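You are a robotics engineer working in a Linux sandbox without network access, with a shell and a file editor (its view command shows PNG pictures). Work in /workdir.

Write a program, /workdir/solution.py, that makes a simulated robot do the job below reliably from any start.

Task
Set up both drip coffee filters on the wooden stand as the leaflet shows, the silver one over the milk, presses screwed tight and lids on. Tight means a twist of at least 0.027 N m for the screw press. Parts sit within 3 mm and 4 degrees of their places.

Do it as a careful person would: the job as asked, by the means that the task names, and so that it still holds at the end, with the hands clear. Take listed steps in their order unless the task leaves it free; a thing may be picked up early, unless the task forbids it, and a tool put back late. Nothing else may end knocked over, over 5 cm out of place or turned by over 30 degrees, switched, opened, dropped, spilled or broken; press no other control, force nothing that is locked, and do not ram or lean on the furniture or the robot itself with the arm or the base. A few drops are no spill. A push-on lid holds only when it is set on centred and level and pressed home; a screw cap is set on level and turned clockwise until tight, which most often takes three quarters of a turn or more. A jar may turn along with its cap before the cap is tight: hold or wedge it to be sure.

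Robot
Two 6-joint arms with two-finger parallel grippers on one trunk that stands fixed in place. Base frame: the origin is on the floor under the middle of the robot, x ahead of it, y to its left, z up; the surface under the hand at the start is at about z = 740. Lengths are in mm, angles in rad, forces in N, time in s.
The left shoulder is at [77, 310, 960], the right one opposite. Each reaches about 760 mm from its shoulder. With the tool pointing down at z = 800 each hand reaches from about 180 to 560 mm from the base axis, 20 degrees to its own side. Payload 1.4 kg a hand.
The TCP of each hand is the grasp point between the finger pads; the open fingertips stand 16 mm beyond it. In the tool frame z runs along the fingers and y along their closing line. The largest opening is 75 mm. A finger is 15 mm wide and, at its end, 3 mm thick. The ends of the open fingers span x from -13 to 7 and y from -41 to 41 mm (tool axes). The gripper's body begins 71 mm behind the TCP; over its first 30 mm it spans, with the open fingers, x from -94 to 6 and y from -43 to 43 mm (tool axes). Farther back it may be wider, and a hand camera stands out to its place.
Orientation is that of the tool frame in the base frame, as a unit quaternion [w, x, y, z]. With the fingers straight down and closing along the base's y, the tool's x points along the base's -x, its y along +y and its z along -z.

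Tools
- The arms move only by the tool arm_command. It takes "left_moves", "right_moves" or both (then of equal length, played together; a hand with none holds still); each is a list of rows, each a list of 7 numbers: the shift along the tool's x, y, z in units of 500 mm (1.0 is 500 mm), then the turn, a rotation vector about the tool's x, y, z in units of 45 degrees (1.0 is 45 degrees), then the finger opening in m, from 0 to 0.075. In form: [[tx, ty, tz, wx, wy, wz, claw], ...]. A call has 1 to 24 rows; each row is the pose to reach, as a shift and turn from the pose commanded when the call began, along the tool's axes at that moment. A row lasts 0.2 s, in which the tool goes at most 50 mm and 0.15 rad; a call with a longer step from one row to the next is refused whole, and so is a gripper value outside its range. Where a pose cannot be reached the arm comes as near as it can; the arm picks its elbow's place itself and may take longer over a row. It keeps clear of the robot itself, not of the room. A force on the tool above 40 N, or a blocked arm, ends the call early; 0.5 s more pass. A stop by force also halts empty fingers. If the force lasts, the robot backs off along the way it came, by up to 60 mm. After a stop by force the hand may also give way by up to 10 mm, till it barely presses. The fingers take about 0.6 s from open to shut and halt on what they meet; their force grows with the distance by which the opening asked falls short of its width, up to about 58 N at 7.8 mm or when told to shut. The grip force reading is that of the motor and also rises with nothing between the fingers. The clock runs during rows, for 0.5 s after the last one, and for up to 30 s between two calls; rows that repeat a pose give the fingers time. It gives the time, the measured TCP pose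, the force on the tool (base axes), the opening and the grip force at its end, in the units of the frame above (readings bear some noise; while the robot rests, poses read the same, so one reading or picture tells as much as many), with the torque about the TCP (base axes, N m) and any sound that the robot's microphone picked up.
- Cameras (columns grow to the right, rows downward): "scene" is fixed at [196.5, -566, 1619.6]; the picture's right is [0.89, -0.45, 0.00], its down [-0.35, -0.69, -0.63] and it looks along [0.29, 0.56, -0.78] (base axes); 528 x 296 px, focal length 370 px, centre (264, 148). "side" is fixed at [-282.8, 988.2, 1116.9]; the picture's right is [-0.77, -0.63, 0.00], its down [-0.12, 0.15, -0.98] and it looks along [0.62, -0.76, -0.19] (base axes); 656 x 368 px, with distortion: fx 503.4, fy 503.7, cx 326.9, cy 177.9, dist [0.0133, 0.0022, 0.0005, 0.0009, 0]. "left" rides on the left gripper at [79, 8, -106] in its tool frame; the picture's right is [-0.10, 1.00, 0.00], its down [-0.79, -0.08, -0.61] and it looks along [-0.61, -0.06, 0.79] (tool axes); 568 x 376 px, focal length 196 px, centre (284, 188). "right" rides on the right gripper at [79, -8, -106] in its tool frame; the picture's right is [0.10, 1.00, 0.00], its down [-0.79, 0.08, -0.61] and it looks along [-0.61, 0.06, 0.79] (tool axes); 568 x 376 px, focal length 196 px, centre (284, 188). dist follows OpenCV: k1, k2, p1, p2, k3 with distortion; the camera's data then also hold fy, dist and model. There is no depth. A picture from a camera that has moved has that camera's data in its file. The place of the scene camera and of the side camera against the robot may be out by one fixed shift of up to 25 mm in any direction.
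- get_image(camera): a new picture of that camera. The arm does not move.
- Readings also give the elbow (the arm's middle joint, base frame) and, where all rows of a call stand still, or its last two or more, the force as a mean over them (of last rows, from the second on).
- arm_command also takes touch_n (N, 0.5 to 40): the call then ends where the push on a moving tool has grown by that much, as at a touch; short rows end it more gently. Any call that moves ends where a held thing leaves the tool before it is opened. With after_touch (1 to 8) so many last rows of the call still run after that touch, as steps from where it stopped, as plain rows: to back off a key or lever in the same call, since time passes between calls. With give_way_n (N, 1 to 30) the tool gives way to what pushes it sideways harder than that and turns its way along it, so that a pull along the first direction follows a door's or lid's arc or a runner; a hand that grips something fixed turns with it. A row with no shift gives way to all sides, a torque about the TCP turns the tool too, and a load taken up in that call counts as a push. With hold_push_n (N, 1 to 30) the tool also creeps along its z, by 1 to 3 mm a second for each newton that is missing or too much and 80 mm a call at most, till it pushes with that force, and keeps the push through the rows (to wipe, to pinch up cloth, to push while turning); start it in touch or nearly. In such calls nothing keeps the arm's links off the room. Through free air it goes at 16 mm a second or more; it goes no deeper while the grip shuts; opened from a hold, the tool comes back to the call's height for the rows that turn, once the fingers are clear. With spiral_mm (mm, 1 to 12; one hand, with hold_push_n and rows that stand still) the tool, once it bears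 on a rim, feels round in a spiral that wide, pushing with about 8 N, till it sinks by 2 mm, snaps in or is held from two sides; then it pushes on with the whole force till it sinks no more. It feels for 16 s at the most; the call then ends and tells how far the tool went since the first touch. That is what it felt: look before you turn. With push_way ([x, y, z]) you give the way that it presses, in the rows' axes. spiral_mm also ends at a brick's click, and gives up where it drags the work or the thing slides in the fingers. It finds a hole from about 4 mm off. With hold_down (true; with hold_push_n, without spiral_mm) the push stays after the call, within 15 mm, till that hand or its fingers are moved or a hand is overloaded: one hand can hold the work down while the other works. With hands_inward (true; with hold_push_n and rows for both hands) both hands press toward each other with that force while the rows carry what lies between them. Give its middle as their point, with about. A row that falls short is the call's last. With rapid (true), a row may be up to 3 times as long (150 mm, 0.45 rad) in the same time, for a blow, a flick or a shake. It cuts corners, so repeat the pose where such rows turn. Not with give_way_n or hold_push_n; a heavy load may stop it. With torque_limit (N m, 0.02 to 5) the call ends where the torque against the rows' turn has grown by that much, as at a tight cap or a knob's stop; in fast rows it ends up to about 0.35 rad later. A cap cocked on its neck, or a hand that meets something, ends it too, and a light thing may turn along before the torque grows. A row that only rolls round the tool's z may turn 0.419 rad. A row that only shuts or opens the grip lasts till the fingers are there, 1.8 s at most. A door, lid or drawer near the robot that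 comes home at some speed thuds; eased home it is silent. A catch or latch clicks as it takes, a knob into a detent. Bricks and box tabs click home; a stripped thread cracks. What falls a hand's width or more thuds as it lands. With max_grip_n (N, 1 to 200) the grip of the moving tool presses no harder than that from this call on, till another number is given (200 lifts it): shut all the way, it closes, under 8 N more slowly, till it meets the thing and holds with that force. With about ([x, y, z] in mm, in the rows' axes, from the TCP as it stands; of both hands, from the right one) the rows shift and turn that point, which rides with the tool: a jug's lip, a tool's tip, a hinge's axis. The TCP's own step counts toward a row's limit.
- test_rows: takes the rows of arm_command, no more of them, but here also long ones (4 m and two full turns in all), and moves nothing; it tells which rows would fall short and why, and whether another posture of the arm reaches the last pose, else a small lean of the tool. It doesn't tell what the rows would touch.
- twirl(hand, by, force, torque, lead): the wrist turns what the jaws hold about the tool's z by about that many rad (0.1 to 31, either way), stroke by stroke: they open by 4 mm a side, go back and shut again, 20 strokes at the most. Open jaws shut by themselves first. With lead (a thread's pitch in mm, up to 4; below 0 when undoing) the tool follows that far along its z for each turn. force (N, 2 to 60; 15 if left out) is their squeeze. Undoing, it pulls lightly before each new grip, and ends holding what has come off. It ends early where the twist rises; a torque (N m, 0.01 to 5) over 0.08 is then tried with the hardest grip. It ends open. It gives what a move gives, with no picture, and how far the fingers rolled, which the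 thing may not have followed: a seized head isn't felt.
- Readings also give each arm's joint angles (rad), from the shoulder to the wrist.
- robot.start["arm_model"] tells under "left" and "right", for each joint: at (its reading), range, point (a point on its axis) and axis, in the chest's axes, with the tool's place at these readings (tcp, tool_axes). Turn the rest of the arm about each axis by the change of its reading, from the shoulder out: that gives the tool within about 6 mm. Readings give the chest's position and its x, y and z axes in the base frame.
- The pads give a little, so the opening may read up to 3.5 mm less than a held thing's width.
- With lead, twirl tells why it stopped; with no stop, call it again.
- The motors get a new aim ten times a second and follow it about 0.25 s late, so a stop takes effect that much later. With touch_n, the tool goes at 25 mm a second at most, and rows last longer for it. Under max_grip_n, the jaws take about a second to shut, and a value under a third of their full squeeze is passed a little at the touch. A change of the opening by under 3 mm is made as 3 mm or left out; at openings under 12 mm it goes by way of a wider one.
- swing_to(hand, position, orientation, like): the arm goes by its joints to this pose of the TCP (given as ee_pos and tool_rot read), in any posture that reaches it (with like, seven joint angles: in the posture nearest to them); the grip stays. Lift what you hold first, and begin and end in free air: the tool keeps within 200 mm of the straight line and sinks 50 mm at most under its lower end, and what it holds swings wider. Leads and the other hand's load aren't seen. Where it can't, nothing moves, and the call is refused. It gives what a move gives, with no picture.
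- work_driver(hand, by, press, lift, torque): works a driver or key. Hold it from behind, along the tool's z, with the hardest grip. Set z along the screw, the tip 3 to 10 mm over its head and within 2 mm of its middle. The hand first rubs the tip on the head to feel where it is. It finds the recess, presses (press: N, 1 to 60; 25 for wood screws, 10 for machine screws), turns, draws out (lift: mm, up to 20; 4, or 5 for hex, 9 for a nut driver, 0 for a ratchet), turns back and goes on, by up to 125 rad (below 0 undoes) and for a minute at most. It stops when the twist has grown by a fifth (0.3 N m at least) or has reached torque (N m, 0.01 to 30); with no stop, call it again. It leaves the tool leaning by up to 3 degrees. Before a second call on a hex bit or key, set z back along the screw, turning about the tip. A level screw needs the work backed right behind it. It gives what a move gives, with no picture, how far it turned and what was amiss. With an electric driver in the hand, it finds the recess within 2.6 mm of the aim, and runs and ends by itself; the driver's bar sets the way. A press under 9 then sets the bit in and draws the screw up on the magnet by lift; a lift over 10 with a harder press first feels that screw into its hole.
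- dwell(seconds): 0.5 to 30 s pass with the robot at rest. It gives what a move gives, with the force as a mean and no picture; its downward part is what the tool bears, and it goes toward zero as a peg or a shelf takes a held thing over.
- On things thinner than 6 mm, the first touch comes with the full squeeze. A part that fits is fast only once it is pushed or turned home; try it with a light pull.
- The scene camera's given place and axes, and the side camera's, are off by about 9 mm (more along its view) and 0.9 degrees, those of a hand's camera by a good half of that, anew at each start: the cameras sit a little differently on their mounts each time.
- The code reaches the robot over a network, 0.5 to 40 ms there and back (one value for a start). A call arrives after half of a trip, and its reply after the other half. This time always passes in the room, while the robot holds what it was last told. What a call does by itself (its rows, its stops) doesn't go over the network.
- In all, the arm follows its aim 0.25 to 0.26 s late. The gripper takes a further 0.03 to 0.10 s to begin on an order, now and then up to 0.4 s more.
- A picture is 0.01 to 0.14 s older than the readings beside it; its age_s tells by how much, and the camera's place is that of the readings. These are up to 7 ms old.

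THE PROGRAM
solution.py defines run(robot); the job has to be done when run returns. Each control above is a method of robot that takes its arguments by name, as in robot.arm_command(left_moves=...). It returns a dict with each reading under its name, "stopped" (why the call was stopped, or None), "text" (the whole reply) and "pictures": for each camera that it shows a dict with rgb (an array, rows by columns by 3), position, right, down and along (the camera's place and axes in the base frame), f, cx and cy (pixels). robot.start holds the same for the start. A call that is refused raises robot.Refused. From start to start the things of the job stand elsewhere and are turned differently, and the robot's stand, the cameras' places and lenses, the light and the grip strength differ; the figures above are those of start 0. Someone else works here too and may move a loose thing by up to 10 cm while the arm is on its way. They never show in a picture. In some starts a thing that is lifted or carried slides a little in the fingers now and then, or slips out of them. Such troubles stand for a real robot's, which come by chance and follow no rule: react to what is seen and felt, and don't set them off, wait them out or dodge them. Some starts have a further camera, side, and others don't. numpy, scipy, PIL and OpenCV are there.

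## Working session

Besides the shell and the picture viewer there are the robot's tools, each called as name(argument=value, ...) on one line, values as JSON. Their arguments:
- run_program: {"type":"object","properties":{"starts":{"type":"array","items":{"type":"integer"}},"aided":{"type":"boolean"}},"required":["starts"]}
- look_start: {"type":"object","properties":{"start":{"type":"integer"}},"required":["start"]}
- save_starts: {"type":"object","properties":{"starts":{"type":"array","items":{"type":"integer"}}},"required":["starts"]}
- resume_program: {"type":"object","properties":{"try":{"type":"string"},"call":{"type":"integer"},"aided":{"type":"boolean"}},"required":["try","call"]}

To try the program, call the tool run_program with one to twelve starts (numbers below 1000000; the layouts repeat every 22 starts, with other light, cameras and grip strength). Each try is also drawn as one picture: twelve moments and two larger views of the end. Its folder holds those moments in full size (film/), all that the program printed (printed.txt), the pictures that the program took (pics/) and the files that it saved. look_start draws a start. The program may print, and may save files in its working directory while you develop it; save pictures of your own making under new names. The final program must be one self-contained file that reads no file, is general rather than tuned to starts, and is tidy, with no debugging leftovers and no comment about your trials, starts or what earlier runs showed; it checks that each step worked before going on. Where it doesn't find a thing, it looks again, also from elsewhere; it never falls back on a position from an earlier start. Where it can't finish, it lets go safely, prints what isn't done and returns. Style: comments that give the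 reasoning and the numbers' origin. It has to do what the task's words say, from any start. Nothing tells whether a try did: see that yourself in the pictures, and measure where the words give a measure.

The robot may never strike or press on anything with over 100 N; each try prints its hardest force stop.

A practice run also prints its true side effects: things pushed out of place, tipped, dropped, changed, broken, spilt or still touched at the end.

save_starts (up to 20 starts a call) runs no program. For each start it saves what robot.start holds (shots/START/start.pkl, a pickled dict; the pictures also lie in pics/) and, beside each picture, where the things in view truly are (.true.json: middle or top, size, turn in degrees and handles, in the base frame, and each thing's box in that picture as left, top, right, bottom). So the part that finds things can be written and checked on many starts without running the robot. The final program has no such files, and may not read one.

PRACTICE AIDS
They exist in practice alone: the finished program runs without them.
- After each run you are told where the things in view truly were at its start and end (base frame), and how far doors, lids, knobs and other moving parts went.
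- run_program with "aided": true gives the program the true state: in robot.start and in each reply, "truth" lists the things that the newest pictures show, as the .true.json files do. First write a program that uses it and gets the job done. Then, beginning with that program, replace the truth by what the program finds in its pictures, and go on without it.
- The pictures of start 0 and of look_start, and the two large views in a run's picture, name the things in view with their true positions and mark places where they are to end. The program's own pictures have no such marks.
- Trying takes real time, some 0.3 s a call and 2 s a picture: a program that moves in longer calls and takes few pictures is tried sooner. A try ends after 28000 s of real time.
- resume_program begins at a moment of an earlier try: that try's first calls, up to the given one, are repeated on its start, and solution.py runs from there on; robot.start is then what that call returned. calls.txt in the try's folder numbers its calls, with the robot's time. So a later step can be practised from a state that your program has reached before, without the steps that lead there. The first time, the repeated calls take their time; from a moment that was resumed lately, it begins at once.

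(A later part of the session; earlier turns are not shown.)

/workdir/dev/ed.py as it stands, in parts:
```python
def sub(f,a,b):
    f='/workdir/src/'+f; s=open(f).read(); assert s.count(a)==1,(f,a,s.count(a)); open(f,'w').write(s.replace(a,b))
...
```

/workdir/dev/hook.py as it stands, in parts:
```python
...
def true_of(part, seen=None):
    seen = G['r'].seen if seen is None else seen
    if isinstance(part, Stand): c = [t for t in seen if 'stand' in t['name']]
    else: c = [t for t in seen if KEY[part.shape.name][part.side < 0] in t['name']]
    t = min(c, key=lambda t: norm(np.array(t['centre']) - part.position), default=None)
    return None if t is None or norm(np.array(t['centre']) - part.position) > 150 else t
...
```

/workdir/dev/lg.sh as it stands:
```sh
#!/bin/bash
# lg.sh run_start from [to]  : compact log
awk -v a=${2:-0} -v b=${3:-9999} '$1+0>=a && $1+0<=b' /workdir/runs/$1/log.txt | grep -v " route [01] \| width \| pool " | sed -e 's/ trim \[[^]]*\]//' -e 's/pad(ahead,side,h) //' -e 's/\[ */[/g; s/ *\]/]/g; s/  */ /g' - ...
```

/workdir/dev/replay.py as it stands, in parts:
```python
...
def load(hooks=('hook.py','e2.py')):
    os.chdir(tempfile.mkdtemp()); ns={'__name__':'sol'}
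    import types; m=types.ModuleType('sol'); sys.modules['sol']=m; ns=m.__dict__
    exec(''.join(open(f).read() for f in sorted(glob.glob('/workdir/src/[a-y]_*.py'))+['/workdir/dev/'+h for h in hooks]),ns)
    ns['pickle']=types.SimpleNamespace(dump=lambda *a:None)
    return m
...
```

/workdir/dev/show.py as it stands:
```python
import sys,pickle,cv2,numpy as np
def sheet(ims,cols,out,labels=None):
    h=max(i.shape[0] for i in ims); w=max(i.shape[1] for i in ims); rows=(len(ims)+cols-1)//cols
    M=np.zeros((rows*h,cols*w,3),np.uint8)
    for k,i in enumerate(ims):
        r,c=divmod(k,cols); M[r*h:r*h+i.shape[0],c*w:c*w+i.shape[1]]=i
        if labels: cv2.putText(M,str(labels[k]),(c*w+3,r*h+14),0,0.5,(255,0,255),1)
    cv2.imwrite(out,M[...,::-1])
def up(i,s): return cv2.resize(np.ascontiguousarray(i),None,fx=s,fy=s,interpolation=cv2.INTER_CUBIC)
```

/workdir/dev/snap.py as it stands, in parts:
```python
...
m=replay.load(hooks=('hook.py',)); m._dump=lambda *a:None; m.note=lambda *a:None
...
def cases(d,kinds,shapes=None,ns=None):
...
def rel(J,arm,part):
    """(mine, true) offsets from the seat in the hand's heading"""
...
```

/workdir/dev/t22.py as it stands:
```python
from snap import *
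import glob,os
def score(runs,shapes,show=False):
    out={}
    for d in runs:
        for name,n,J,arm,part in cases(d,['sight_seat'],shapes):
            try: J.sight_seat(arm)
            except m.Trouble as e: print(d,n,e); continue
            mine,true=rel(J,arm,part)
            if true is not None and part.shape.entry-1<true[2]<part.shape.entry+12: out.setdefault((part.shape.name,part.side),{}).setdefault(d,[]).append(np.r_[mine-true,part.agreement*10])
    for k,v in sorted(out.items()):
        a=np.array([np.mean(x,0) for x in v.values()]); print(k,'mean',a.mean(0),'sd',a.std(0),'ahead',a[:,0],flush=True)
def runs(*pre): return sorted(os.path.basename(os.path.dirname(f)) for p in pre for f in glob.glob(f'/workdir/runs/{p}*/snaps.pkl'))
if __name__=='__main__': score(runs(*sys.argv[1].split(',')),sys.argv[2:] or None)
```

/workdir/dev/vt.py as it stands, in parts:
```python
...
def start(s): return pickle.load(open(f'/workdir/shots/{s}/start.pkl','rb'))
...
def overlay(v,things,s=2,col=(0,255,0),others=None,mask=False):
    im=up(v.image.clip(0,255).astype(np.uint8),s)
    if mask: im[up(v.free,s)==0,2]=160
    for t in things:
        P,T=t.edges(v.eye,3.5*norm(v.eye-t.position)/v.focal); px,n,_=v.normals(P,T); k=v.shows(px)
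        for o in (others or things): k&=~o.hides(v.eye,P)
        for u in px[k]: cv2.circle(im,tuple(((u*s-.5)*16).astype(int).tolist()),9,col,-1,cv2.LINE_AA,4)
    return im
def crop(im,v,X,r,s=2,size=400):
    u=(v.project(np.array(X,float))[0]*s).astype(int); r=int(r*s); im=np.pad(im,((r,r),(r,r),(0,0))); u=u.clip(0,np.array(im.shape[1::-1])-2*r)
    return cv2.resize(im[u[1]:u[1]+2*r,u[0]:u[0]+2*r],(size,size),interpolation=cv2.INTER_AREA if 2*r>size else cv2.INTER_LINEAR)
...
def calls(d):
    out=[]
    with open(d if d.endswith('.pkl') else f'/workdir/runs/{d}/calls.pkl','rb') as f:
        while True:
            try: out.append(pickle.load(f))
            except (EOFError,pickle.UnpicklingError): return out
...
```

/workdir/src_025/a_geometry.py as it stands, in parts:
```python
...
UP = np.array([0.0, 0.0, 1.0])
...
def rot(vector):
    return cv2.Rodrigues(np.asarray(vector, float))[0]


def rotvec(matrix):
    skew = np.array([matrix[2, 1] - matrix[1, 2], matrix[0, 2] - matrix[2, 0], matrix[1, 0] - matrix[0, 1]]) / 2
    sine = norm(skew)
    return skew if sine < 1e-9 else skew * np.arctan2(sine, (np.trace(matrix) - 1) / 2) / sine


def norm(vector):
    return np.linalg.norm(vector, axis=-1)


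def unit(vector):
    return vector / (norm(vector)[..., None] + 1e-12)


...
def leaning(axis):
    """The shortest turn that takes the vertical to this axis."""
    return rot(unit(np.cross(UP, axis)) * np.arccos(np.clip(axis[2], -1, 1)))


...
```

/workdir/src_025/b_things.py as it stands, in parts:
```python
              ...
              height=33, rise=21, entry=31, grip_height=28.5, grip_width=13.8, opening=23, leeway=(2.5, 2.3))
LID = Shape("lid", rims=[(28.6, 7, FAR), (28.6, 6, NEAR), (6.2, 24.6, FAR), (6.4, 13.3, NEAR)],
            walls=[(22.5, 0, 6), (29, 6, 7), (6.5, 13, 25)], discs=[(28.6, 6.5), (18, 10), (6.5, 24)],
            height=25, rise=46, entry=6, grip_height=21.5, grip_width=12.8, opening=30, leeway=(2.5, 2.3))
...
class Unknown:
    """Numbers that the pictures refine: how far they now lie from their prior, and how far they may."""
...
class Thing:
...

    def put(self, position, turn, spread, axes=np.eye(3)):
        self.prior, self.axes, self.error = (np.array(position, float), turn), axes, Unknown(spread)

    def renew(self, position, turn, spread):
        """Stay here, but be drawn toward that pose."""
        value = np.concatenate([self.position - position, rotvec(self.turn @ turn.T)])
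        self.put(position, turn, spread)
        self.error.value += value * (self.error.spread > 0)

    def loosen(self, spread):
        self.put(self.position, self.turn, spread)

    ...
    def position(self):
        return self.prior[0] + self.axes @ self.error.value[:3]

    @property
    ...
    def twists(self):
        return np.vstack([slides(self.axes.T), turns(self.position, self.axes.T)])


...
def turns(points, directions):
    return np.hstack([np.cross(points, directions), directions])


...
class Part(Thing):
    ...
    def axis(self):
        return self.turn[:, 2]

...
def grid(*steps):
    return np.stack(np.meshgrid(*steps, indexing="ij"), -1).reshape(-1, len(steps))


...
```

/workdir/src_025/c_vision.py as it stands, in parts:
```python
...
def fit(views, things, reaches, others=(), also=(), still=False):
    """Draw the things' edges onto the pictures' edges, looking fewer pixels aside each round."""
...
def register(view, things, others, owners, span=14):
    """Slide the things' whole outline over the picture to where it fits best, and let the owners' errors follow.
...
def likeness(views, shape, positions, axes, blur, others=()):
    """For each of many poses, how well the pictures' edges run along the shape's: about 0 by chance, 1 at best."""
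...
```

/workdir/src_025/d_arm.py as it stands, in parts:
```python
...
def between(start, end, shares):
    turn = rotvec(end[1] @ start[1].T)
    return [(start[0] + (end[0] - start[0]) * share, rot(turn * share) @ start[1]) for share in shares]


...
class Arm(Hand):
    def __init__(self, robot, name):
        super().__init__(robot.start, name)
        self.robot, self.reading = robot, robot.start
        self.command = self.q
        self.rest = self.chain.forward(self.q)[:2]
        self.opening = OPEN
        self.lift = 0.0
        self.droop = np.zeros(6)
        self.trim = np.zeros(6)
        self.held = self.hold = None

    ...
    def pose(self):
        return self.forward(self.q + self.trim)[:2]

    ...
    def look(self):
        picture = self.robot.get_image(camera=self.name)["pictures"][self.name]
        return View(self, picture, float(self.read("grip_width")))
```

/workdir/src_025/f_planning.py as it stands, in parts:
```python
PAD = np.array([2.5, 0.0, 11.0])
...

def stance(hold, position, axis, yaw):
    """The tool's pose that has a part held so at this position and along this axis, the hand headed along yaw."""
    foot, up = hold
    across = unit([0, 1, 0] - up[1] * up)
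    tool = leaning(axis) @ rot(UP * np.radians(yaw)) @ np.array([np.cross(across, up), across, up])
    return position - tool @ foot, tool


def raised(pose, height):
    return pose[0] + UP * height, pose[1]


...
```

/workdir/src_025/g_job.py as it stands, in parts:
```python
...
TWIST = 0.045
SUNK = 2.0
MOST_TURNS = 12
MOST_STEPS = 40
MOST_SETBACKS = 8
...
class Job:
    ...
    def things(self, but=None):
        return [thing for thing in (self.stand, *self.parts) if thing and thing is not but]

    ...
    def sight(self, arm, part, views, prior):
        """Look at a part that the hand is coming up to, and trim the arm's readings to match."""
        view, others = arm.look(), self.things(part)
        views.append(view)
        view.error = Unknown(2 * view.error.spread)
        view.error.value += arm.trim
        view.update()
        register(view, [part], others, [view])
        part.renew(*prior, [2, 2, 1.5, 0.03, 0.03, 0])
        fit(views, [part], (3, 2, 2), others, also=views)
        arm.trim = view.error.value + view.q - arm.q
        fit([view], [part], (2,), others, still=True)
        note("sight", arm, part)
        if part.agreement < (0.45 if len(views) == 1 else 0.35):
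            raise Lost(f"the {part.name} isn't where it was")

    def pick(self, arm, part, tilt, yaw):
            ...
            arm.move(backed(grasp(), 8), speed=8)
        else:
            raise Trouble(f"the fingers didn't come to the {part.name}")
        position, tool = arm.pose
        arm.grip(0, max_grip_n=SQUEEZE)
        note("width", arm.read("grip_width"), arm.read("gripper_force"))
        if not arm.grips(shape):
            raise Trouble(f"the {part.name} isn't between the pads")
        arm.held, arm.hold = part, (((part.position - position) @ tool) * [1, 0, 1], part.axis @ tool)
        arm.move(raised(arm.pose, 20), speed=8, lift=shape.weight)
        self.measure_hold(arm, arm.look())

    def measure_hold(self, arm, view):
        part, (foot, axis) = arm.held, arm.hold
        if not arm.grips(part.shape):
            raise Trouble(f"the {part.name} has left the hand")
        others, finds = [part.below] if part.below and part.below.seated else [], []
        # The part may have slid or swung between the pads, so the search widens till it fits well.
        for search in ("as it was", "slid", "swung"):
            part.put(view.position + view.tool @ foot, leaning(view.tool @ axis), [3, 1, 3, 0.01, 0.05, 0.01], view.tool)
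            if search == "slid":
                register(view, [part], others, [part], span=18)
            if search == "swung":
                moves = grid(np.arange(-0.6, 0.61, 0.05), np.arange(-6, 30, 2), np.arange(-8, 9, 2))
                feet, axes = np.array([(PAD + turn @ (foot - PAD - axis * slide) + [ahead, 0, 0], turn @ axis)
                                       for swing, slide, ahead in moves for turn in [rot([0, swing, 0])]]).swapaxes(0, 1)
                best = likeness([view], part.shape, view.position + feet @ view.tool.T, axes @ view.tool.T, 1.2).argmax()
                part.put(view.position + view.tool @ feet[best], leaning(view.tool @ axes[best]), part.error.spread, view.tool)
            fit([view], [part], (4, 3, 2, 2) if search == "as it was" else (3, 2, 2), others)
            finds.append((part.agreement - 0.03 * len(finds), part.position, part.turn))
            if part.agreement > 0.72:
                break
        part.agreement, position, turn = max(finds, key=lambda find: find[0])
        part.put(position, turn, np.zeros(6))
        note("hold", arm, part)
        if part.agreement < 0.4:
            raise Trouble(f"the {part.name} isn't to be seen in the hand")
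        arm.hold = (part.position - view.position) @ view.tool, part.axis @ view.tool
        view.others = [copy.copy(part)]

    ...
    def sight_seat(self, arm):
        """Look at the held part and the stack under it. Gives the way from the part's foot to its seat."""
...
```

```bash
cd /workdir/dev && cat > t24.py <<'E'
from t22 import *
R=runs('025')
for r in (28.6,28.8,29.0):
    m.LID.rims[:2]=[(r,7,m.FAR),(r,6,m.NEAR)]; print(r); score(R,['lid'])
E
python t24.py; W=150 ./lg.sh 025_start28 600 720 | grep -v route | head -50
```

```text
28.6
('lid', -1) mean [-0.5  0.1  1.6  8.8] sd [0.8 0.4 0.4 0.3] ahead [-1.4 -0.  -0.7  0.2 -0.4  0.3 -0.3 -2.1]
('lid', 1) mean [-1.3  0.4  1.4  8.6] sd [0.6 0.2 0.6 0.5] ahead [-2.4 -1.4 -1.7 -0.5 -1.7 -1.5 -0.3 -1.2]
28.8
('lid', -1) mean [0.2 0.1 1.2 8.9] sd [0.8 0.4 0.4 0.3] ahead [-0.7  0.8  0.1  0.9  0.3  1.1  0.5 -1.4]
('lid', 1) mean [-0.7  0.3  1.1  8.7] sd [0.7 0.2 0.5 0.5] ahead [-1.6 -0.6 -0.9  0.2 -1.6 -0.9  0.3 -0.5]
29.0
('lid', -1) mean [0.9 0.2 0.8 8.9] sd [0.8 0.4 0.5 0.3] ahead [-0.2  1.6  0.7  1.6  1.1  1.8  1.2 -0.6]
('lid', 1) mean [-0.1  0.3  0.7  8.7] sd [0.8 0.2 0.4 0.5] ahead [-0.9  0.1 -0.3  1.  -1.5 -0.2  0.9  0.2]
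602 1011s hold a0.87 [1.6 -0. 23.1] tilt 30.2 0.0 [1.3 0.9 2.8] t1/0
605 1019s hold a0.89 [2.1 0.4 23.2] tilt 30.2 -0.2 [-2.2 1.6 3.5] t0/0
605 1019s seat rel [2.2 1.3 37.1] true [4.1 0.8 36.] t0.4/0 a 0.76 0.00 0.83 0.84 F [1.8 -0.7 0.3]
607 1021s hold a0.90 [2.8 0.4 22.6] tilt 30.6 -0.4 [-2. 1. 2.5] t0/0
607 1021s seat rel [1.5 0.8 14.7] true [3.1 0.3 13.] t0.6/0 a 0.78 0.93 0.79 0.90 F [0.4 0.1 -0.1]
609 1022s hold a0.91 [2.8 0.5 22.7] tilt 30.6 -0.4 [-1.3 1.9 3.3] t0/1
609 1022s seat rel [-0.4 -0. 13.9] true [1.3 -0.5 12.] t0.4/1 a 0.79 0.96 0.78 0.88 F [0.3 -0.5 -0.4]
611 1025s hold a0.87 [2.7 0.5 22.8] tilt 30.6 -0.4 [-1.7 1.6 2.3] t3/3
611 1025s seat rel [4.3 -0.1 6.9] true [5.8 -0.7 5.] t3.6/3 a 0.76 0.94 0.85 0.68 F [-0.4 -1. 2.9]
611 1025s felt 6.7
614 1028s hold a0.90 [2.3 0.5 23.1] tilt 29.5 -0.5 [-2.2 1. 3.5] t0/1
614 1028s seat rel [-0.5 1.1 11.3] true [1.8 0.8 9.] t0.3/1 a 0.80 0.94 0.82 0.88 F [-0.4 0.4 -0.5]
616 1029s hold a0.90 [2.7 0.4 22.8] tilt 29.8 -0.4 [-1.8 1.5 3.6] t0/2
616 1029s seat rel [-2.8 -0.8 10.9] true [-1.8 -0.9 8.] t1.0/2 a 0.81 0.94 0.82 0.81 F [-0.6 -0.6 -1.]
618 1030s hold a0.89 [2.6 0.4 22.8] tilt 29.7 -0.4 [-2.1 1.1 3.7] t0/2
618 1030s seat rel [-2.4 0.5 11.7] true [-1.3 0.5 8.] t1.0/2 a 0.83 0.96 0.77 0.80 F [-0.2 -1.2 0.8]
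620 1032s hold a0.81 [2.8 0.5 22.7] tilt 29.8 -0.5 [-1.6 0.5 2.7] t1/0
620 1032s seat rel [1.1 0.4 2.2] true [1.8 0.8 0.] t1.1/0 a 0.80 0.95 0.82 0.76 F [0. -0.3 1.4]
620 1032s felt 1.8
624 1037s seated rel [0.7 0.5 2.7] true [1.8 0.8 0.] t0.5/0 a 0.84 0.98 0.76 0.79 0.91 F [-0.1 -0.4 -0.1]
624 1037s plan red lid [(0.1, 0.2, 'right', 30), (0.1, 0.2, 'right', 30), (0.1, 0.2, 'right', 30)]
627 1045s sight a0.92 [-3.9 -0.7 1.6] t0/0
629 1047s sight a0.92 [-4.2 -0.9 1.9] t0/0
631 1048s sight a0.89 [-4.2 -0.7 1.9] t0/0
631 1048s grasp miss [-2.6 -2.2 -0.]
634 1051s sight a0.86 [-4.2 -0.8 2.] t0/0
634 1051s grasp miss [-0.4 -0.4 -0.5]
638 1055s hold a0.90 [-0.4 0.1 21.] tilt 29.9 -0.2 [-4. -1.6 3.] t0/0
641 1062s hold a0.84 [0.4 0.5 20.8] tilt 30.1 -0.0 [-0.9 -0.9 2.9] t0/0
641 1062s seat rel [4. 2.3 30.6] true [3.8 2.4 29.] t0.8/0 a 0.75 0.83 0.83 0.72 F [1.3 0.2 1.]
643 1064s hold a0.89 [0.1 0.4 21.1] tilt 29.6 0.1 [-1.2 -2.3 2.8] t0/1
643 1064s seat rel [3.1 0.3 12.2] true [2.7 0.7 10.] t0.3/1 a 0.76 0.76 0.80 0.75 F [-0.2 0.1 -0.5]
645 1065s hold a0.90 [0.3 0.5 21.] tilt 29.8 -0.1 [-1.8 -1.2 2.8] t0/1
645 1065s seat rel [0.2 0.4 10.1] true [0. 0. 8.] t0.6/1 a 0.75 0.73 0.79 0.81 F [-0.8 0.1 -0.3]
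647 1067s hold a0.86 [0.3 0.6 21.] tilt 29.7 -0.2 [-1.7 -1.7 2.6] t2/1
647 1067s seat rel [0.5 -0.7 2.4] true [2.2 -0.2 0.] t2.4/1 a 0.71 0.75 0.32 0.66 F [0.5 -0.1 4.7]
647 1067s felt 0.6
651 1071s seated rel [-2.2 0.4 0.6] true [0.9 -0.5 0.] t0.4/0 a 0.66 0.79 0.84 0.59 0.90 F [0. 0.1 -0.6]
653 1073s seated rel [0.3 -0.9 1.2] true [1.5 -1.3 0.] t0.4/0 a 0.49 0.55 0.82 0.86 0.86 F [0.3 -0.2 0.2]
655 1075s seated rel [-1.3 -0.1 0.3] true [0.9 -0.5 0.] t0.4/0 a 0.70 0.00 0.78 0.51 0.87 F [0.9 0.8 -0.6]
657 1081s END cpu 36
```

```bash
cd /workdir/dev && cat > t25.py <<'E'
"""insertions: true offset at the last hover and after the descent"""
import pickle,glob,sys,numpy as np,re
np.set_printoptions(precision=1,suppress=True,linewidth=200)
out={}
for d in sorted(sum([glob.glob(f'/workdir/runs/{p}*') for p in sys.argv[1:]],[])):
    D=pickle.load(open(d+'/data.pkl','rb')); F={int(l.split()[0]):float(l.split()[-1]) for l in open(d+'/log.txt') if ' felt ' in l}
    for i,e in enumerate(D):
        if e['kind']=='seat' and e['n'] in F and e['true'] is not None and D[i-1]['true'] is not None:
            ok=not(i+1<len(D) and D[i+1]['kind']=='seat' and D[i+1]['shape']==e['shape'] and D[i+1]['side']==e['side'])
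            out.setdefault(e['shape'],[]).append((ok,*D[i-1]['true'][:2],*e['true'][:3],F[e['n']],-e['way'][2],e['tilt']))
for k,v in out.items():
    v=np.array(v,float); g=v[v[:,0]>0]; b=v[v[:,0]==0]
    print(k,'ok',len(g),'hover',g[:,1:3].mean(0),g[:,1:3].std(0),'after',g[:,3:5].mean(0),g[:,3:5].std(0),'felt',np.sort(g[:,6])[-3:],'seen',np.sort(g[:,7])[-3:])
    for r in b: print('    miss hover',r[1:3],'after',r[3:6],'felt,seen,tilt',r[6:])
E
python t25.py 025
```

```text
glass ok 18 hover [-0.9  0.1] [1.1 0.5] after [0.7 0.1] [1.  0.7] felt [1.6 1.8 2.9] seen [2.3 2.4 2.6]
    miss hover [ 1.6 -0.5] after [ 3.3  0.5 -1. ] felt,seen,tilt [ 2.4  4.4 48.4]
    miss hover [2.  0.9] after [ 4.2  1.1 -1. ] felt,seen,tilt [ 4.1  6.  46.1]
    miss hover [ 6.  -0.2] after [ 5.2 -0.7 -2. ] felt,seen,tilt [ 5.9  6.4 44.6]
    miss hover [3.3 0.5] after [ 5.6  0.7 -2. ] felt,seen,tilt [ 6.7  6.6 44.5]
    miss hover [ 3.  -0.8] after [ 5.2 -0.7 -2. ] felt,seen,tilt [ 6.4  6.6 44.2]
    miss hover [ 8.3 -0. ] after [18.6  0.2  9. ] felt,seen,tilt [16.2 15.7 46.7]
    miss hover [1.1 0.4] after [ 3.3  0.5 -2. ] felt,seen,tilt [ 4.2  6.6 44.4]
saucer ok 17 hover [-0.8  0. ] [1.  0.7] after [ 0.9 -0.2] [0.9 0.5] felt [2.  2.1 2.3] seen [1.4 1.4 1.5]
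chamber ok 16 hover [-0.5 -0.1] [1.  0.7] after [ 0.3 -0. ] [0.9 0.6] felt [1.6 1.8 2. ] seen [1.7 2.6 3.2]
    miss hover [0.5 0.8] after [0. 0. 0.] felt,seen,tilt [ 1.2  5.2 52.7]
press ok 16 hover [-1.3 -0.3] [1.5 0.5] after [-0.3 -0.2] [1.1 0.6] felt [-0.5 -0.2  1. ] seen [23.  23.1 23.8]
    miss hover [-6.4  0.2] after [-2.8 -0.2 31. ] felt,seen,tilt [ 6.4 30.2 43.7]
    miss hover [-7.8  0.1] after [-4.2 -0.3 31. ] felt,seen,tilt [ 7.6 30.7 46. ]
lid ok 16 hover [ 0.6 -0.1] [1.  0.7] after [1.3 0.1] [1.  0.6] felt [2.3 2.5 2.6] seen [2.4 2.6 3. ]
    miss hover [2.1 0.6] after [5.8 2.6 5. ] felt,seen,tilt [ 7.3  6.4 31.9]
    miss hover [ 1.3 -0.5] after [ 5.8 -0.7  5. ] felt,seen,tilt [ 6.7  6.9 33.1]
    miss hover [ 0.  -1.4] after [ 4.3 -2.7  6. ] felt,seen,tilt [ 8.1  6.1 32.7]
    miss hover [ 2.1 -0.6] after [ 3.6 -2.   5. ] felt,seen,tilt [ 7.4  5.9 33.9]
```

```bash
cd /workdir && sed -i 's/LID = Shape("lid", rims=\[(28.6, 7, FAR), (28.6, 6, NEAR)/LID = Shape("lid", rims=[(29, 7, FAR), (29, 6, NEAR)/' src/b_things.py && W=150 dev/lg.sh 025_start24 300 334 | grep -v "route\|sight" | head -32
```

```text
300 408s hold a0.72 [-0.5 -0.1 38.4] tilt 59.0 -0.0 [1.5 0. 0.8] t0/8
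300 408s seat rel [-0. 0. 3.2] true [-1.4 -0.3 -1.] t0.1/8 a 0.55 0.66 0.72 F [-0.9 -0.6 0.1]
300 408s felt 0.8
304 413s seated rel [-0. 0.2 0.8] true [-0.8 0.5 0.] t0.4/0 a 0.60 0.97 0.73 0.87 F [1. 1.4 -0.4]
304 413s plan silver press [(4.4, 2.2, 'right', 50), (0.1, inf, 'left', 30), (4.4, 2.2, 'right', 50)]
310 421s grasp miss [0.2 -2.1 -0.3]
314 424s hold a0.82 [-1.6 0. 28.2] tilt 49.3 -0.1 [0.6 4.5 4.6] t1/0
317 431s hold a0.84 [-3.9 -0.4 29.4] tilt 51.5 0.1 [2.1 0.1 2.9] t0/2
317 431s seat rel [1. -3.1 58.8] true [-1.4 -2.7 58.] t0.3/2 a 0.00 0.00 0.61 0.92 F [0.2 0.6 0.9]
319 433s hold a0.83 [-2.9 0.1 29.1] tilt 51.6 0.1 [3.7 1.8 2.3] t0/2
319 433s seat rel [1.2 0.7 34.1] true [-3.1 0.5 33.] t0.7/2 a 0.41 0.37 0.67 0.84 F [0.7 -0.8 -0.3]
321 434s hold a0.84 [-4.7 -0.3 29.7] tilt 51.1 0.0 [3.5 2.8 2.7] t0/2
321 434s seat rel [0.9 0.3 33.8] true [-3.6 -0.4 33.] t0.7/2 a 0.37 0.46 0.68 0.81 F [0.2 0.4 -0.8]
323 435s hold a0.83 [-4.9 -0.4 29.7] tilt 51.0 -0.0 [3.7 2. 2.8] t0/2
323 435s seat rel [0.9 -0.2 33.8] true [-3.6 -0.4 33.] t0.7/2 a 0.40 0.47 0.67 0.80 F [-0.6 0.3 0.1]
325 436s hold a0.84 [-4.7 -0.4 29.6] tilt 51.0 -0.1 [3.1 2.6 2.7] t0/2
325 436s seat rel [0.6 -0.2 33.8] true [-3.6 -0.4 33.] t0.6/2 a 0.46 0.52 0.68 0.82 F [-0.4 0.6 0.4]
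327 438s hold a0.83 [-4.5 -0.4 29.6] tilt 51.1 -0.2 [3.1 1.7 2.9] t0/2
327 438s seat rel [0.4 -0.2 33.9] true [-3.6 -0.4 33.] t0.7/2 a 0.70 0.84 0.68 0.83 F [-0.6 -0.3 0.3]
329 439s hold a0.78 [-4.2 -0.4 29.5] tilt 51.0 -0.3 [2.5 1.6 2.2] t2/3
329 439s seat rel [1.6 -0.2 23.1] true [-2.7 -0.9 22.] t2.2/3 a 0.54 0.76 0.67 0.86 F [0.1 0.1 0.7]
329 439s felt -0.2
334 446s seated rel [0.2 -0.3 -0.] true [0. 0. -0.] t0.4/0 a 0.79 0.79 0.71 0.93 0.86 F [2. 0.9 -0.6]
334 446s screw 50.0 27.629138760783135 40 right
```

```bash
cd /workdir/dev && cat vt.py | head -40; cat > t26.py <<'E'
from snap import *
from vt import crop,overlay
import cv2
ims=[]
for d,ns in eval(sys.argv[1]):
    for name,n,J,arm,part in cases(d,['sight_seat'],None,ns):
        V=[]; old=arm.look
        arm.look=lambda: (V.append(m.Arm.look(arm)),V[-1])[1]
        J.sight_seat(arm); v=V[-1]; print(d,n,*rel(J,arm,part),part.lean,m.true_of(part)['tilt'])
        T=[t for t in J.things() if m.norm(t.position-v.position)<170]
        ims.append(crop(overlay(v,T,4),v,part.position+part.axis*part.shape.height/3,int(sys.argv[2]),4,600))
cv2.imwrite('/workdir/pics/a.png',np.hstack(ims)[...,::1])
E
python t26.py "[('025_start24',[327,80])]" 85
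```

```text
import sys,pickle,time,glob; sys.path.insert(0,'/workdir/dev')
exec(''.join(open(f).read() for f in sorted(glob.glob('/workdir/src/[a-y]_*.py'))))
from show import *; from truth import truth
np.set_printoptions(precision=1,suppress=True,linewidth=190)
def start(s): return pickle.load(open(f'/workdir/shots/{s}/start.pkl','rb'))
SH={'glass of':GLASS,'tumbler':GLASS,'saucer':SAUCER,'chamber':CHAMBER,'screw press':PRESS,'filter lid':LID}
def true_things(T):
    out=[]
    for t in T:
        if 'stand' in t['name']: out.insert(0,Stand(t['centre'][:2],np.radians(t['yaw'])))
        for k,sh in SH.items():
            if k in t['name'] and t['tilt']<2: out.append(Part(t['name'],sh,[*t['centre'][:2],t['foot_top_z'][0]]))
    return out
def overlay(v,things,s=2,col=(0,255,0),others=None,mask=False):
    im=up(v.image.clip(0,255).astype(np.uint8),s)
    if mask: im[up(v.free,s)==0,2]=160
    for t in things:
        P,T=t.edges(v.eye,3.5*norm(v.eye-t.position)/v.focal); px,n,_=v.normals(P,T); k=v.shows(px)
        for o in (others or things): k&=~o.hides(v.eye,P)
        for u in px[k]: cv2.circle(im,tuple(((u*s-.5)*16).astype(int).tolist()),9,col,-1,cv2.LINE_AA,4)
    return im
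def crop(im,v,X,r,s=2,size=400):
    u=(v.project(np.array(X,float))[0]*s).astype(int); r=int(r*s); im=np.pad(im,((r,r),(r,r),(0,0))); u=u.clip(0,np.array(im.shape[1::-1])-2*r)
    return cv2.resize(im[u[1]:u[1]+2*r,u[0]:u[0]+2*r],(size,size),interpolation=cv2.INTER_AREA if 2*r>size else cv2.INTER_LINEAR)
def resid(V,things,acc,maxd=400,reach=2):
    for v in V:
        for t in things:
            if norm(v.eye-t.position)>maxd: continue
            loc,tg,n,w=match(v,t,things,reach)
            if not len(loc): continue
            P=t.position+loc@t.turn.T; miss,wr=v.misfit(P,tg,n); g=wr[:,:3]@t.turn; e=(v.eye-t.position)@t.turn
            for l,m,gg,ww in zip(loc,miss,g,w):
                if t.name=='stand':
                    c=np.array([np.sign(l[0])*60,0]); r=norm(l[:2]-c)
                    if abs(r-RECESS_RADIUS)<.1: o=unit(l[:2]-c); key=('stand','recess',0)
                    else: ax=int(abs(abs(l[1])-STAND_HALF[1])<.01); o=np.eye(2)[ax]*np.sign(l[ax]); key=('stand','xy'[ax],round(l[2]))
                    key+=('near' if o@(e[:2]-l[:2])>0 else 'far',)
                else:
                    r=round(float(norm(l[:2])),1); o=unit(l[:2]); z=round(float(l[2]),1); sh=t.shape
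                    nm=t.name.replace('filter ','')[:12]
025_start24 80 [-0.9  0.2 15.3] [ 3.8 -0.3 12. ] 0.3168526578714473 7
025_start24 327 [ 0.4 -0.2 33.9] [-3.6 -0.4 34.5] 0.6613272510507155 2
```

View /workdir/pics/a.png

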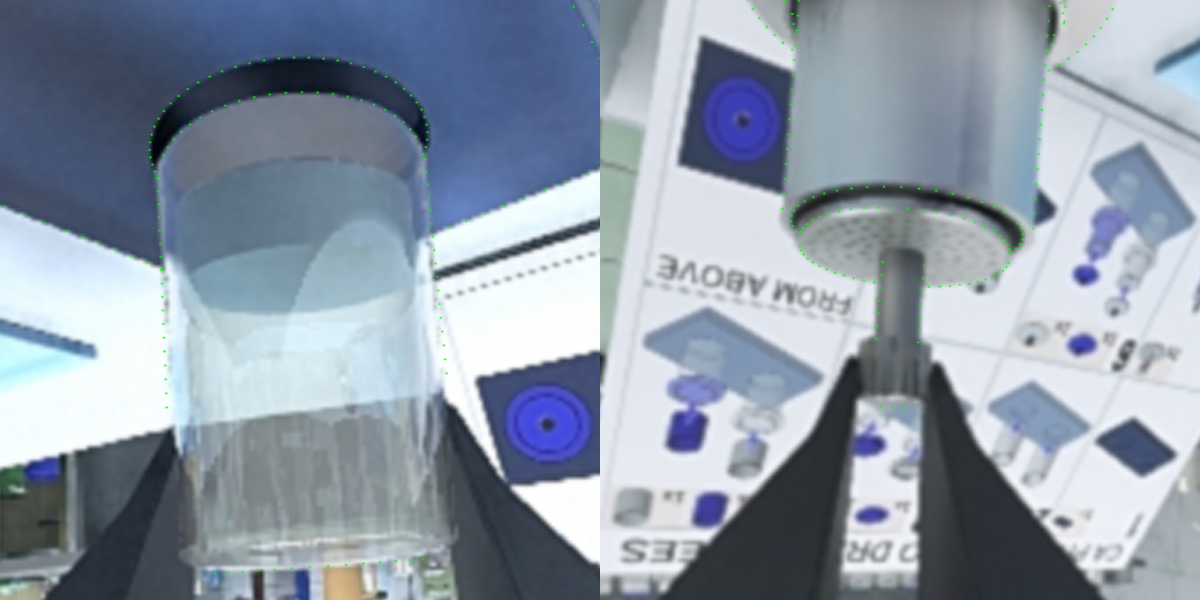

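```bash
cd /workdir && cat dev/ed.py && python - <<'E'
import sys; sys.path.insert(0,'dev')
from ed import *
sub('src/b_things.py','''    def put(self, position, turn, spread, axes=np.eye(3)):
        self.prior, self.axes, self.error = (np.array(position, float), turn), axes, Unknown(spread)

    def renew(self, position, turn, spread):
        """Stay here, but be drawn toward that pose."""
        value = np.concatenate([self.position - position, rotvec(self.turn @ turn.T)])
        self.put(position, turn, spread)
        self.error.value += value * (self.error.spread > 0)
''','''    def put(self, position, turn, spread, axes=np.eye(3), pivot=0.0):
        """Take this pose as the prior. It may shift along and turn round these axes, about a point pivot mm up."""
        self.prior, self.axes, self.pivot, self.error = (np.array(position, float), turn), axes, pivot, Unknown(spread)

    def start_at(self, position, turn):
        """Let the next fit begin at this pose, though it is still drawn toward the prior."""
        shift = position - self.prior[0] + (turn - self.prior[1])[:, 2] * self.pivot
        value = np.concatenate([shift @ self.axes, rotvec(turn @ self.prior[1].T) @ self.axes])
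        self.error.value = value * (self.error.spread > 0)
''')
sub('src/b_things.py','''        return self.prior[0] + self.axes @ self.error.value[:3]
''','''        swung = (self.prior[1] - self.turn)[:, 2] * self.pivot if self.pivot else 0
        return self.prior[0] + self.axes @ self.error.value[:3] + swung
''')
sub('src/b_things.py','turns(self.position, self.axes.T)])','turns(self.position + self.turn[:, 2] * self.pivot, self.axes.T)])')
sub('src/g_job.py','''        part.renew(*prior, [2, 2, 1.5, 0.03, 0.03, 0])
''','''        last = part.position, part.turn
        part.put(*prior, [2, 2, 1.5, 0.03, 0.03, 0])
        part.start_at(*last)
''')
between('src/g_job.py','        others, finds = [part.below] if','        part.agreement, position, turn = max(finds','''        others, finds = [part.below] if part.below and part.below.seated else [], []

        def in_view(foot, axis):
            return view.position + view.tool @ foot, view.tool @ upright(axis)

        # The part may have slid or swung between the pads, so the search widens till it fits well.
        for search in ("as it was", "slid", "swung"):
            prior = in_view(*arm.grasp)
            part.put(*prior, HOLD, prior[1], part.shape.grip_height)
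            part.start_at(*in_view(foot, axis))
            if search == "slid":
                register(view, [part], others, [part], span=18)
            if search == "swung":
                moves = grid(np.arange(-0.6, 0.61, 0.05), np.arange(-6, 30, 2), np.arange(-8, 9, 2))
                feet, axes = np.array([(PAD + turn @ (foot - PAD - axis * slide) + [ahead, 0, 0], turn @ axis)
                                       for swing, slide, ahead in moves for turn in [rot([0, swing, 0])]]).swapaxes(0, 1)
                best = likeness([view], part.shape, view.position + feet @ view.tool.T, axes @ view.tool.T, 1.2).argmax()
                part.start_at(*in_view(feet[best], axes[best]))
            fit([view], [part], (4, 3, 2, 2) if search == "as it was" else (3, 2, 2), others)
            finds.append((part.agreement - 0.03 * len(finds), part.position, part.turn))
            if part.agreement > 0.72:
                break
''')
sub('src/g_job.py','SUNK = 2.0\n','SUNK = 2.0\nHOLD = [1.5, 1, 3, 0.01, 0.08, 0]\n')
sub('src/f_planning.py','''def stance(hold, position, axis, yaw):
    """The tool's pose that has a part held so at this position and along this axis, the hand headed along yaw."""
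    foot, up = hold
    across = unit([0, 1, 0] - up[1] * up)
    tool = leaning(axis) @ rot(UP * np.radians(yaw)) @ np.array([np.cross(across, up), across, up])
    return position - tool @ foot, tool
''','''def upright(axis):
    """A held part's own axes in the tool frame: ahead, along the jaws' closing line, and up its axis."""
    across = unit([0, 1, 0] - axis[1] * axis)
    return np.array([np.cross(across, axis), across, axis]).T


def stance(hold, position, axis, yaw):
    """The tool's pose that has a part held so at this position and along this axis, the hand headed along yaw."""
    tool = leaning(axis) @ rot(UP * np.radians(yaw)) @ upright(hold[1]).T
    return position - tool @ hold[0], tool
''')
sub('src/g_job.py','''        arm.held, arm.hold = part, (((part.position - position) @ tool) * [1, 0, 1], part.axis @ tool)
''','''        arm.held = part
        arm.hold = arm.grasp = ((part.position - position) @ tool) * [1, 0, 1], part.axis @ tool
''')
sub('src/d_arm.py','self.held = self.hold = None','self.held = self.hold = self.grasp = None')
E
grep -n "renew" src/*.py; sed -n '/def measure_hold/,/def sight_stack/p' src/g_job.py | tail -12
cat > dev/t27.py <<'E'
"""sequential hover scores, carrying the hold along"""
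from snap import *
from t22 import runs
def score(R,shapes):
    out={}
    for d in R:
        last=None
        for name,n,J,arm,part in cases(d,['sight_seat'],shapes):
            if last is None or last[0] is not part or n-last[1]>8:
                foot,ax=arm.hold; arm.grasp=getattr(arm,'grasp0',None) or arm.hold; g=arm.grasp
            else: arm.hold,arm.grasp=last[2],g
            try: J.sight_seat(arm)
            except m.Trouble as e: print(d,n,e); continue
            last=part,n,arm.hold
            mine,true=rel(J,arm,part)
            if true is not None and part.shape.entry-1<true[2]<part.shape.entry+12: out.setdefault(part.shape.name,{}).setdefault((d,part.side),[]).append(np.r_[mine-true,part.agreement*10,part.lean-m.true_of(part)['tilt']])
    for k,v in sorted(out.items()):
        a=np.array([np.mean(x,0) for x in v.values()]); print(k,'mean',a.mean(0),'sd',a.std(0),'ahead',np.sort(a[:,0])[[0,1,2,-3,-2,-1]],flush=True)
if __name__=='__main__':
    for h in eval(sys.argv[2]):
        m.HOLD=h; print(h); score(runs(*sys.argv[1].split(',')),sys.argv[3:] or None)
E
cd dev; python t27.py 025 "[[30,1,30,.01,.3,0],[1.5,1,3,.01,.08,0],[.7,1,2,.01,.08,0],[.7,1,2,.01,.03,0]]"
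```

```text
def sub(f,a,b):
    f='/workdir/src/'+f; s=open(f).read(); assert s.count(a)==1,(f,a,s.count(a)); open(f,'w').write(s.replace(a,b))
def between(f,a,b,new):
    """replace from the start of a up to (not including) b; b=None: to the end"""
    f='/workdir/src/'+f; s=open(f).read(); assert s.count(a)==1,(f,a,s.count(a)); i=s.index(a); j=len(s) if b is None else s.index(b,i+1); open(f,'w').write(s[:i]+new+s[j:])
src/b_things.py:60:    def renew(self, position, turn, spread):
src/g_job.py:171:        part.renew(*prior, [2, 2, 1.5, 0.03, 0.03, 0])
            finds.append((part.agreement - 0.03 * len(finds), part.position, part.turn))
            if part.agreement > 0.72:
                break
        part.agreement, position, turn = max(finds, key=lambda find: find[0])
        part.put(position, turn, np.zeros(6))
        note("hold", arm, part)
        if part.agreement < 0.4:
            raise Trouble(f"the {part.name} isn't to be seen in the hand")
        arm.hold = (part.position - view.position) @ view.tool, part.axis @ view.tool
        view.others = [copy.copy(part)]

    def sight_stack(self, arm, view, side, extra=()):
[30, 1, 30, 0.01, 0.3, 0]
chamber mean [-0.8 -0.   0.6  8.9 -0.7] sd [0.6 0.4 0.5 0.4 1. ] ahead [-1.9 -1.7 -1.6 -0.1  0.1  0.2]
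glass mean [ 0.4 -0.1  0.8  7.8 -0.7] sd [1.3 0.3 0.7 0.6 1.2] ahead [-3.2 -0.7 -0.7  1.4  2.2  2.9]
lid mean [ 0.7  0.2  0.6  8.8 -0.8] sd [0.9 0.4 0.4 0.5 0.5] ahead [-1.  -0.6 -0.4  1.8  1.8  2. ]
press mean [ 0.7  0.2 -0.2  8.7 -0.3] sd [1.8 0.2 0.3 0.3 0.7] ahead [-1.3 -0.7 -0.6  3.2  4.3  5. ]
saucer mean [0.5 0.  0.9 7.9 0.1] sd [0.8 0.5 0.4 0.4 0.4] ahead [-1.2 -0.9 -0.4  1.4  1.6  1.7]
[1.5, 1, 3, 0.01, 0.08, 0]
chamber mean [-0.8 -0.   0.6  8.9 -0.7] sd [0.6 0.4 0.5 0.4 1. ] ahead [-1.9 -1.7 -1.6 -0.1  0.1  0.2]
glass mean [ 0.4 -0.1  0.8  7.8 -0.7] sd [1.3 0.3 0.7 0.6 1.2] ahead [-3.2 -0.7 -0.7  1.4  2.2  2.9]
lid mean [ 0.7  0.2  0.6  8.8 -0.8] sd [0.9 0.4 0.4 0.5 0.5] ahead [-1.  -0.6 -0.4  1.8  1.8  2. ]
press mean [ 0.7  0.2 -0.2  8.7 -0.3] sd [1.8 0.2 0.3 0.3 0.7] ahead [-1.3 -0.7 -0.6  3.2  4.3  5. ]
saucer mean [0.5 0.  0.9 7.9 0.1] sd [0.8 0.5 0.4 0.4 0.4] ahead [-1.2 -0.9 -0.4  1.4  1.6  1.7]
[0.7, 1, 2, 0.01, 0.08, 0]
chamber mean [-0.8 -0.   0.6  8.9 -0.7] sd [0.6 0.4 0.5 0.4 1. ] ahead [-1.9 -1.7 -1.6 -0.1  0.1  0.2]
glass mean [ 0.4 -0.1  0.8  7.8 -0.7] sd [1.3 0.3 0.7 0.6 1.2] ahead [-3.2 -0.7 -0.7  1.4  2.2  2.9]
lid mean [ 0.7  0.2  0.6  8.8 -0.8] sd [0.9 0.4 0.4 0.5 0.5] ahead [-1.  -0.6 -0.4  1.8  1.8  2. ]
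press mean [ 0.7  0.2 -0.2  8.7 -0.3] sd [1.8 0.2 0.3 0.3 0.7] ahead [-1.3 -0.7 -0.6  3.2  4.3  5. ]
saucer mean [0.5 0.  0.9 7.9 0.1] sd [0.8 0.5 0.4 0.4 0.4] ahead [-1.2 -0.9 -0.4  1.4  1.6  1.7]
[0.7, 1, 2, 0.01, 0.03, 0]
chamber mean [-0.8 -0.   0.6  8.9 -0.7] sd [0.6 0.4 0.5 0.4 1. ] ahead [-1.9 -1.7 -1.6 -0.1  0.1  0.2]
glass mean [ 0.4 -0.1  0.8  7.8 -0.7] sd [1.3 0.3 0.7 0.6 1.2] ahead [-3.2 -0.7 -0.7  1.4  2.2  2.9]
lid mean [ 0.7  0.2  0.6  8.8 -0.8] sd [0.9 0.4 0.4 0.5 0.5] ahead [-1.  -0.6 -0.4  1.8  1.8  2. ]
press mean [ 0.7  0.2 -0.2  8.7 -0.3] sd [1.8 0.2 0.3 0.3 0.7] ahead [-1.3 -0.7 -0.6  3.2  4.3  5. ]
saucer mean [0.5 0.  0.9 7.9 0.1] sd [0.8 0.5 0.4 0.4 0.4] ahead [-1.2 -0.9 -0.4  1.4  1.6  1.7]Traceback (most recent call last):
  File "<stdin>", line 3, in <module>
  File "/workdir/dev/ed.py", line 2, in sub
    f='/workdir/src/'+f; s=open(f).read(); assert s.count(a)==1,(f,a,s.count(a)); open(f,'w').write(s.replace(a,b))
                           ~~~~^^^
FileNotFoundError: [Errno 2] No such file or directory: '/workdir/src/src/b_things.py'
```

```bash
cd /workdir && python - <<'E'
import sys; sys.path.insert(0,'dev')
from ed import *
between('b_things.py','    def put(self, position, turn, spread, axes=np.eye(3)):','    def loosen(self','''    def put(self, position, turn, spread, axes=np.eye(3), pivot=0.0):
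        """Take this pose as the prior. It may shift along and turn round these axes, about a point pivot mm up."""
        self.prior, self.axes, self.pivot, self.error = (np.array(position, float), turn), axes, pivot, Unknown(spread)

    def start_at(self, position, turn):
        """Let the next fit begin at this pose, though it is still drawn toward the prior."""
        shift = position - self.prior[0] + (turn - self.prior[1])[:, 2] * self.pivot
        value = np.concatenate([shift @ self.axes, rotvec(turn @ self.prior[1].T) @ self.axes])
        self.error.value = value * (self.error.spread > 0)

''')
sub('b_things.py','''        return self.prior[0] + self.axes @ self.error.value[:3]
''','''        swung = (self.prior[1] - self.turn)[:, 2] * self.pivot if self.pivot else 0
        return self.prior[0] + self.axes @ self.error.value[:3] + swung
''')
sub('b_things.py','turns(self.position, self.axes.T)])','turns(self.position + self.turn[:, 2] * self.pivot, self.axes.T)])')
sub('g_job.py','''        part.renew(*prior, [2, 2, 1.5, 0.03, 0.03, 0])
''','''        last = part.position, part.turn
        part.put(*prior, [2, 2, 1.5, 0.03, 0.03, 0])
        part.start_at(*last)
''')
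sub('g_job.py','''        # The part may have slid or swung between''','''
        def in_view(foot, axis):
            return view.position + view.tool @ foot, view.tool @ upright(axis)

        # The part may have slid or swung between''')
sub('g_job.py','''            part.put(view.position + view.tool @ foot, leaning(view.tool @ axis), [3, 1, 3, 0.01, 0.05, 0.01], view.tool)
''','''            prior = in_view(*arm.grasp)
            part.put(*prior, HOLD, prior[1], part.shape.grip_height)
            part.start_at(*in_view(foot, axis))
''')
sub('g_job.py','part.put(view.position + view.tool @ feet[best], leaning(view.tool @ axes[best]), part.error.spread, view.tool)','part.start_at(*in_view(feet[best], axes[best]))')
sub('g_job.py','SUNK = 2.0\n','SUNK = 2.0\nHOLD = [1.5, 1, 3, 0.01, 0.08, 0]\n')
between('f_planning.py','def stance(','def raised(','''def upright(axis):
    """A held part's own axes in the tool frame: ahead, along the jaws' closing line, and up its axis."""
    across = unit([0, 1, 0] - axis[1] * axis)
    return np.array([np.cross(across, axis), across, axis]).T


def stance(hold, position, axis, yaw):
    """The tool's pose that has a part held so at this position and along this axis, the hand headed along yaw."""
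    tool = leaning(axis) @ rot(UP * np.radians(yaw)) @ upright(hold[1]).T
    return position - tool @ hold[0], tool


''')
sub('g_job.py','''        arm.held, arm.hold = part, (((part.position - position) @ tool) * [1, 0, 1], part.axis @ tool)
''','''        arm.held = part
        arm.hold = arm.grasp = ((part.position - position) @ tool) * [1, 0, 1], part.axis @ tool
''')
sub('d_arm.py','self.held = self.hold = None','self.held = self.hold = self.grasp = None')
E
cd dev; python t27.py 025 "[[1.5,1,3,.01,.08,0],[.7,1,2,.01,.08,0],[.7,1,2,.01,.03,0]]"
```

```text
[1.5, 1, 3, 0.01, 0.08, 0]
chamber mean [-0.7 -0.   0.6  8.9 -0.6] sd [0.6 0.4 0.5 0.4 1. ] ahead [-1.9 -1.5 -1.3 -0.1  0.1  0.2]
glass mean [ 0.4 -0.1  0.7  7.8 -0.6] sd [1.4 0.3 0.5 0.6 0.8] ahead [-3.7 -0.7 -0.7  1.4  2.3  3. ]
lid mean [ 0.2  0.2  0.8  8.8 -0.7] sd [0.9 0.3 0.5 0.4 0.4] ahead [-1.6 -1.  -0.7  1.2  1.3  1.4]
press mean [ 0.8  0.1 -0.3  8.7 -0.3] sd [1.4 0.2 0.3 0.3 0.8] ahead [-1.  -0.5 -0.3  2.7  3.5  3.8]
saucer mean [0.4 0.  0.9 7.9 0.1] sd [0.8 0.5 0.4 0.4 0.3] ahead [-1.2 -1.  -0.4  1.4  1.4  1.7]
[0.7, 1, 2, 0.01, 0.08, 0]
chamber mean [-0.6 -0.   0.5  8.9 -0.6] sd [0.5 0.4 0.4 0.4 0.9] ahead [-2.  -1.4 -1.1 -0.1 -0.   0.3]
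glass mean [ 0.4 -0.1  0.6  7.8 -0.5] sd [1.4 0.3 0.5 0.6 0.7] ahead [-3.9 -0.6 -0.6  1.4  2.4  3.2]
lid mean [-0.3  0.2  1.1  8.7 -0.5] sd [0.8 0.3 0.6 0.4 0.5] ahead [-1.8 -1.4 -1.   0.4  0.5  1.3]
press mean [ 1.3  0.1 -0.6  8.5 -0.3] sd [1.3 0.3 0.5 0.4 1. ] ahead [-0.5 -0.4 -0.2  3.2  3.5  3.6]
saucer mean [0.4 0.  0.9 7.9 0.1] sd [0.8 0.5 0.4 0.4 0.4] ahead [-1.1 -1.  -0.4  1.3  1.4  1.7]
[0.7, 1, 2, 0.01, 0.03, 0]
chamber mean [-0.6 -0.   0.6  8.9 -0.6] sd [0.6 0.4 0.4 0.4 0.8] ahead [-2.  -1.4 -1.  -0.1 -0.   0.3]
glass mean [ 0.4 -0.1  0.6  7.8 -0.5] sd [1.4 0.3 0.5 0.6 0.7] ahead [-3.8 -0.7 -0.6  1.4  2.4  3.2]
lid mean [-0.2  0.2  1.1  8.7 -0.6] sd [0.8 0.3 0.6 0.4 0.5] ahead [-1.5 -1.4 -0.9  0.5  0.5  1.3]
press mean [ 1.3  0.1 -0.5  8.5 -0.4] sd [1.3 0.3 0.5 0.4 0.9] ahead [-0.5 -0.5  0.   3.1  3.5  3.6]
saucer mean [0.4 0.  0.9 7.9 0.1] sd [0.8 0.5 0.4 0.4 0.4] ahead [-1.1 -1.  -0.4  1.3  1.4  1.7]
```

```bash
cd /workdir && python - <<'E'
import pickle,glob,json,numpy as np,cv2
for s in sorted(int(p.split('/')[1]) for p in glob.glob('shots/*/start.pkl')):
    st=pickle.load(open(f'shots/{s}/start.pkl','rb'))
    print(s,np.round(st['left_ee_pos']),np.round(st['right_ee_pos']),end=' | ' if s%2==0 else '\n')
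ims=[]
for s in (26,30):
    st=pickle.load(open(f'runs/025_start{s}/calls.pkl','rb'))[2]
    ims.append(cv2.resize(st['pictures']['scene']['rgb'][...,::-1],None,fx=1.4,fy=1.4))
cv2.imwrite('pics/a.png',np.hstack(ims))
E
```

```text
0 [274. 446. 962.] [ 249. -481.  963.] | 1 [262. 459. 965.] [ 262. -466.  962.]
2 [270. 456. 962.] [ 255. -471.  962.] | 3 [ 252.  477. 1010.] [ 275. -451.  983.]
4 [ 278.  440. 1008.] [ 356. -246.  984.] | 5 [283. 438. 963.] [ 242. -491.  963.]
6 [261. 465. 962.] [ 266. -463.  987.] | 7 [274. 445. 962.] [ 249. -479.  963.]
8 [252. 475. 963.] [ 273. -452. 1000.] | 9 [ 271.  449. 1000.] [ 254. -475. 1009.]
10 [279. 438. 996.] [ 242. -484.  961.] | 11 [272. 453. 962.] [ 253. -474. 1003.]
12 [ 278.  440. 1003.] [ 246. -488.  963.] | 13 [264. 463. 963.] [ 261. -464.  963.]
14 [ 272.  455. 1004.] [ 255. -474.  962.] | 15 [272. 454. 963.] [ 253. -471. 1002.]
16 [295. 408. 962.] [ 330. -306.  964.] | 17 [284. 437. 963.] [ 241. -490.  964.]
18 [310. 122. 965.] [ 260. -465.  962.] | 19 [275. 449. 962.] [ 250. -476.  986.]
20 [264. 462. 963.] [ 262. -465.  962.] | 21 [273. 451. 964.] [ 253. -477. 1019.]
22 [274. 445. 961.] [ 334. -210.  964.] | 23 [264. 462. 964.] [ 260. -464.  962.]
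24 [269. 454. 962.] [ 257. -473.  992.] | 25 [250. 475. 996.] [ 272. -449. 1002.]
26 [280. 442. 963.] [ 323. -226. 1014.] | 27 [280. 436. 962.] [ 242. -490.  962.]
28 [261. 466. 962.] [ 264. -463.  963.] | 29 [274. 445. 962.] [ 249. -480. 1013.]
30 [ 250.  472. 1022.] [ 271. -448.  961.] | 31 [272. 452. 995.] [ 254. -476.  962.]
32 [ 280.  438. 1007.] [ 242. -486.  962.] | 33 [272. 453. 962.] [ 253. -474.  962.]
34 [279. 441. 962.] [ 245. -486.  963.] | 35 [ 264.  463. 1000.] [ 261. -463.  963.]
36 [270. 453. 962.] [ 255. -473.  962.] | 37 [ 270.  452. 1021.] [ 253. -470. 1004.]
38 [296. 408. 961.] [ 324. -222.  964.] | 39 [283. 437. 963.] [ 331. -211.  988.]
```

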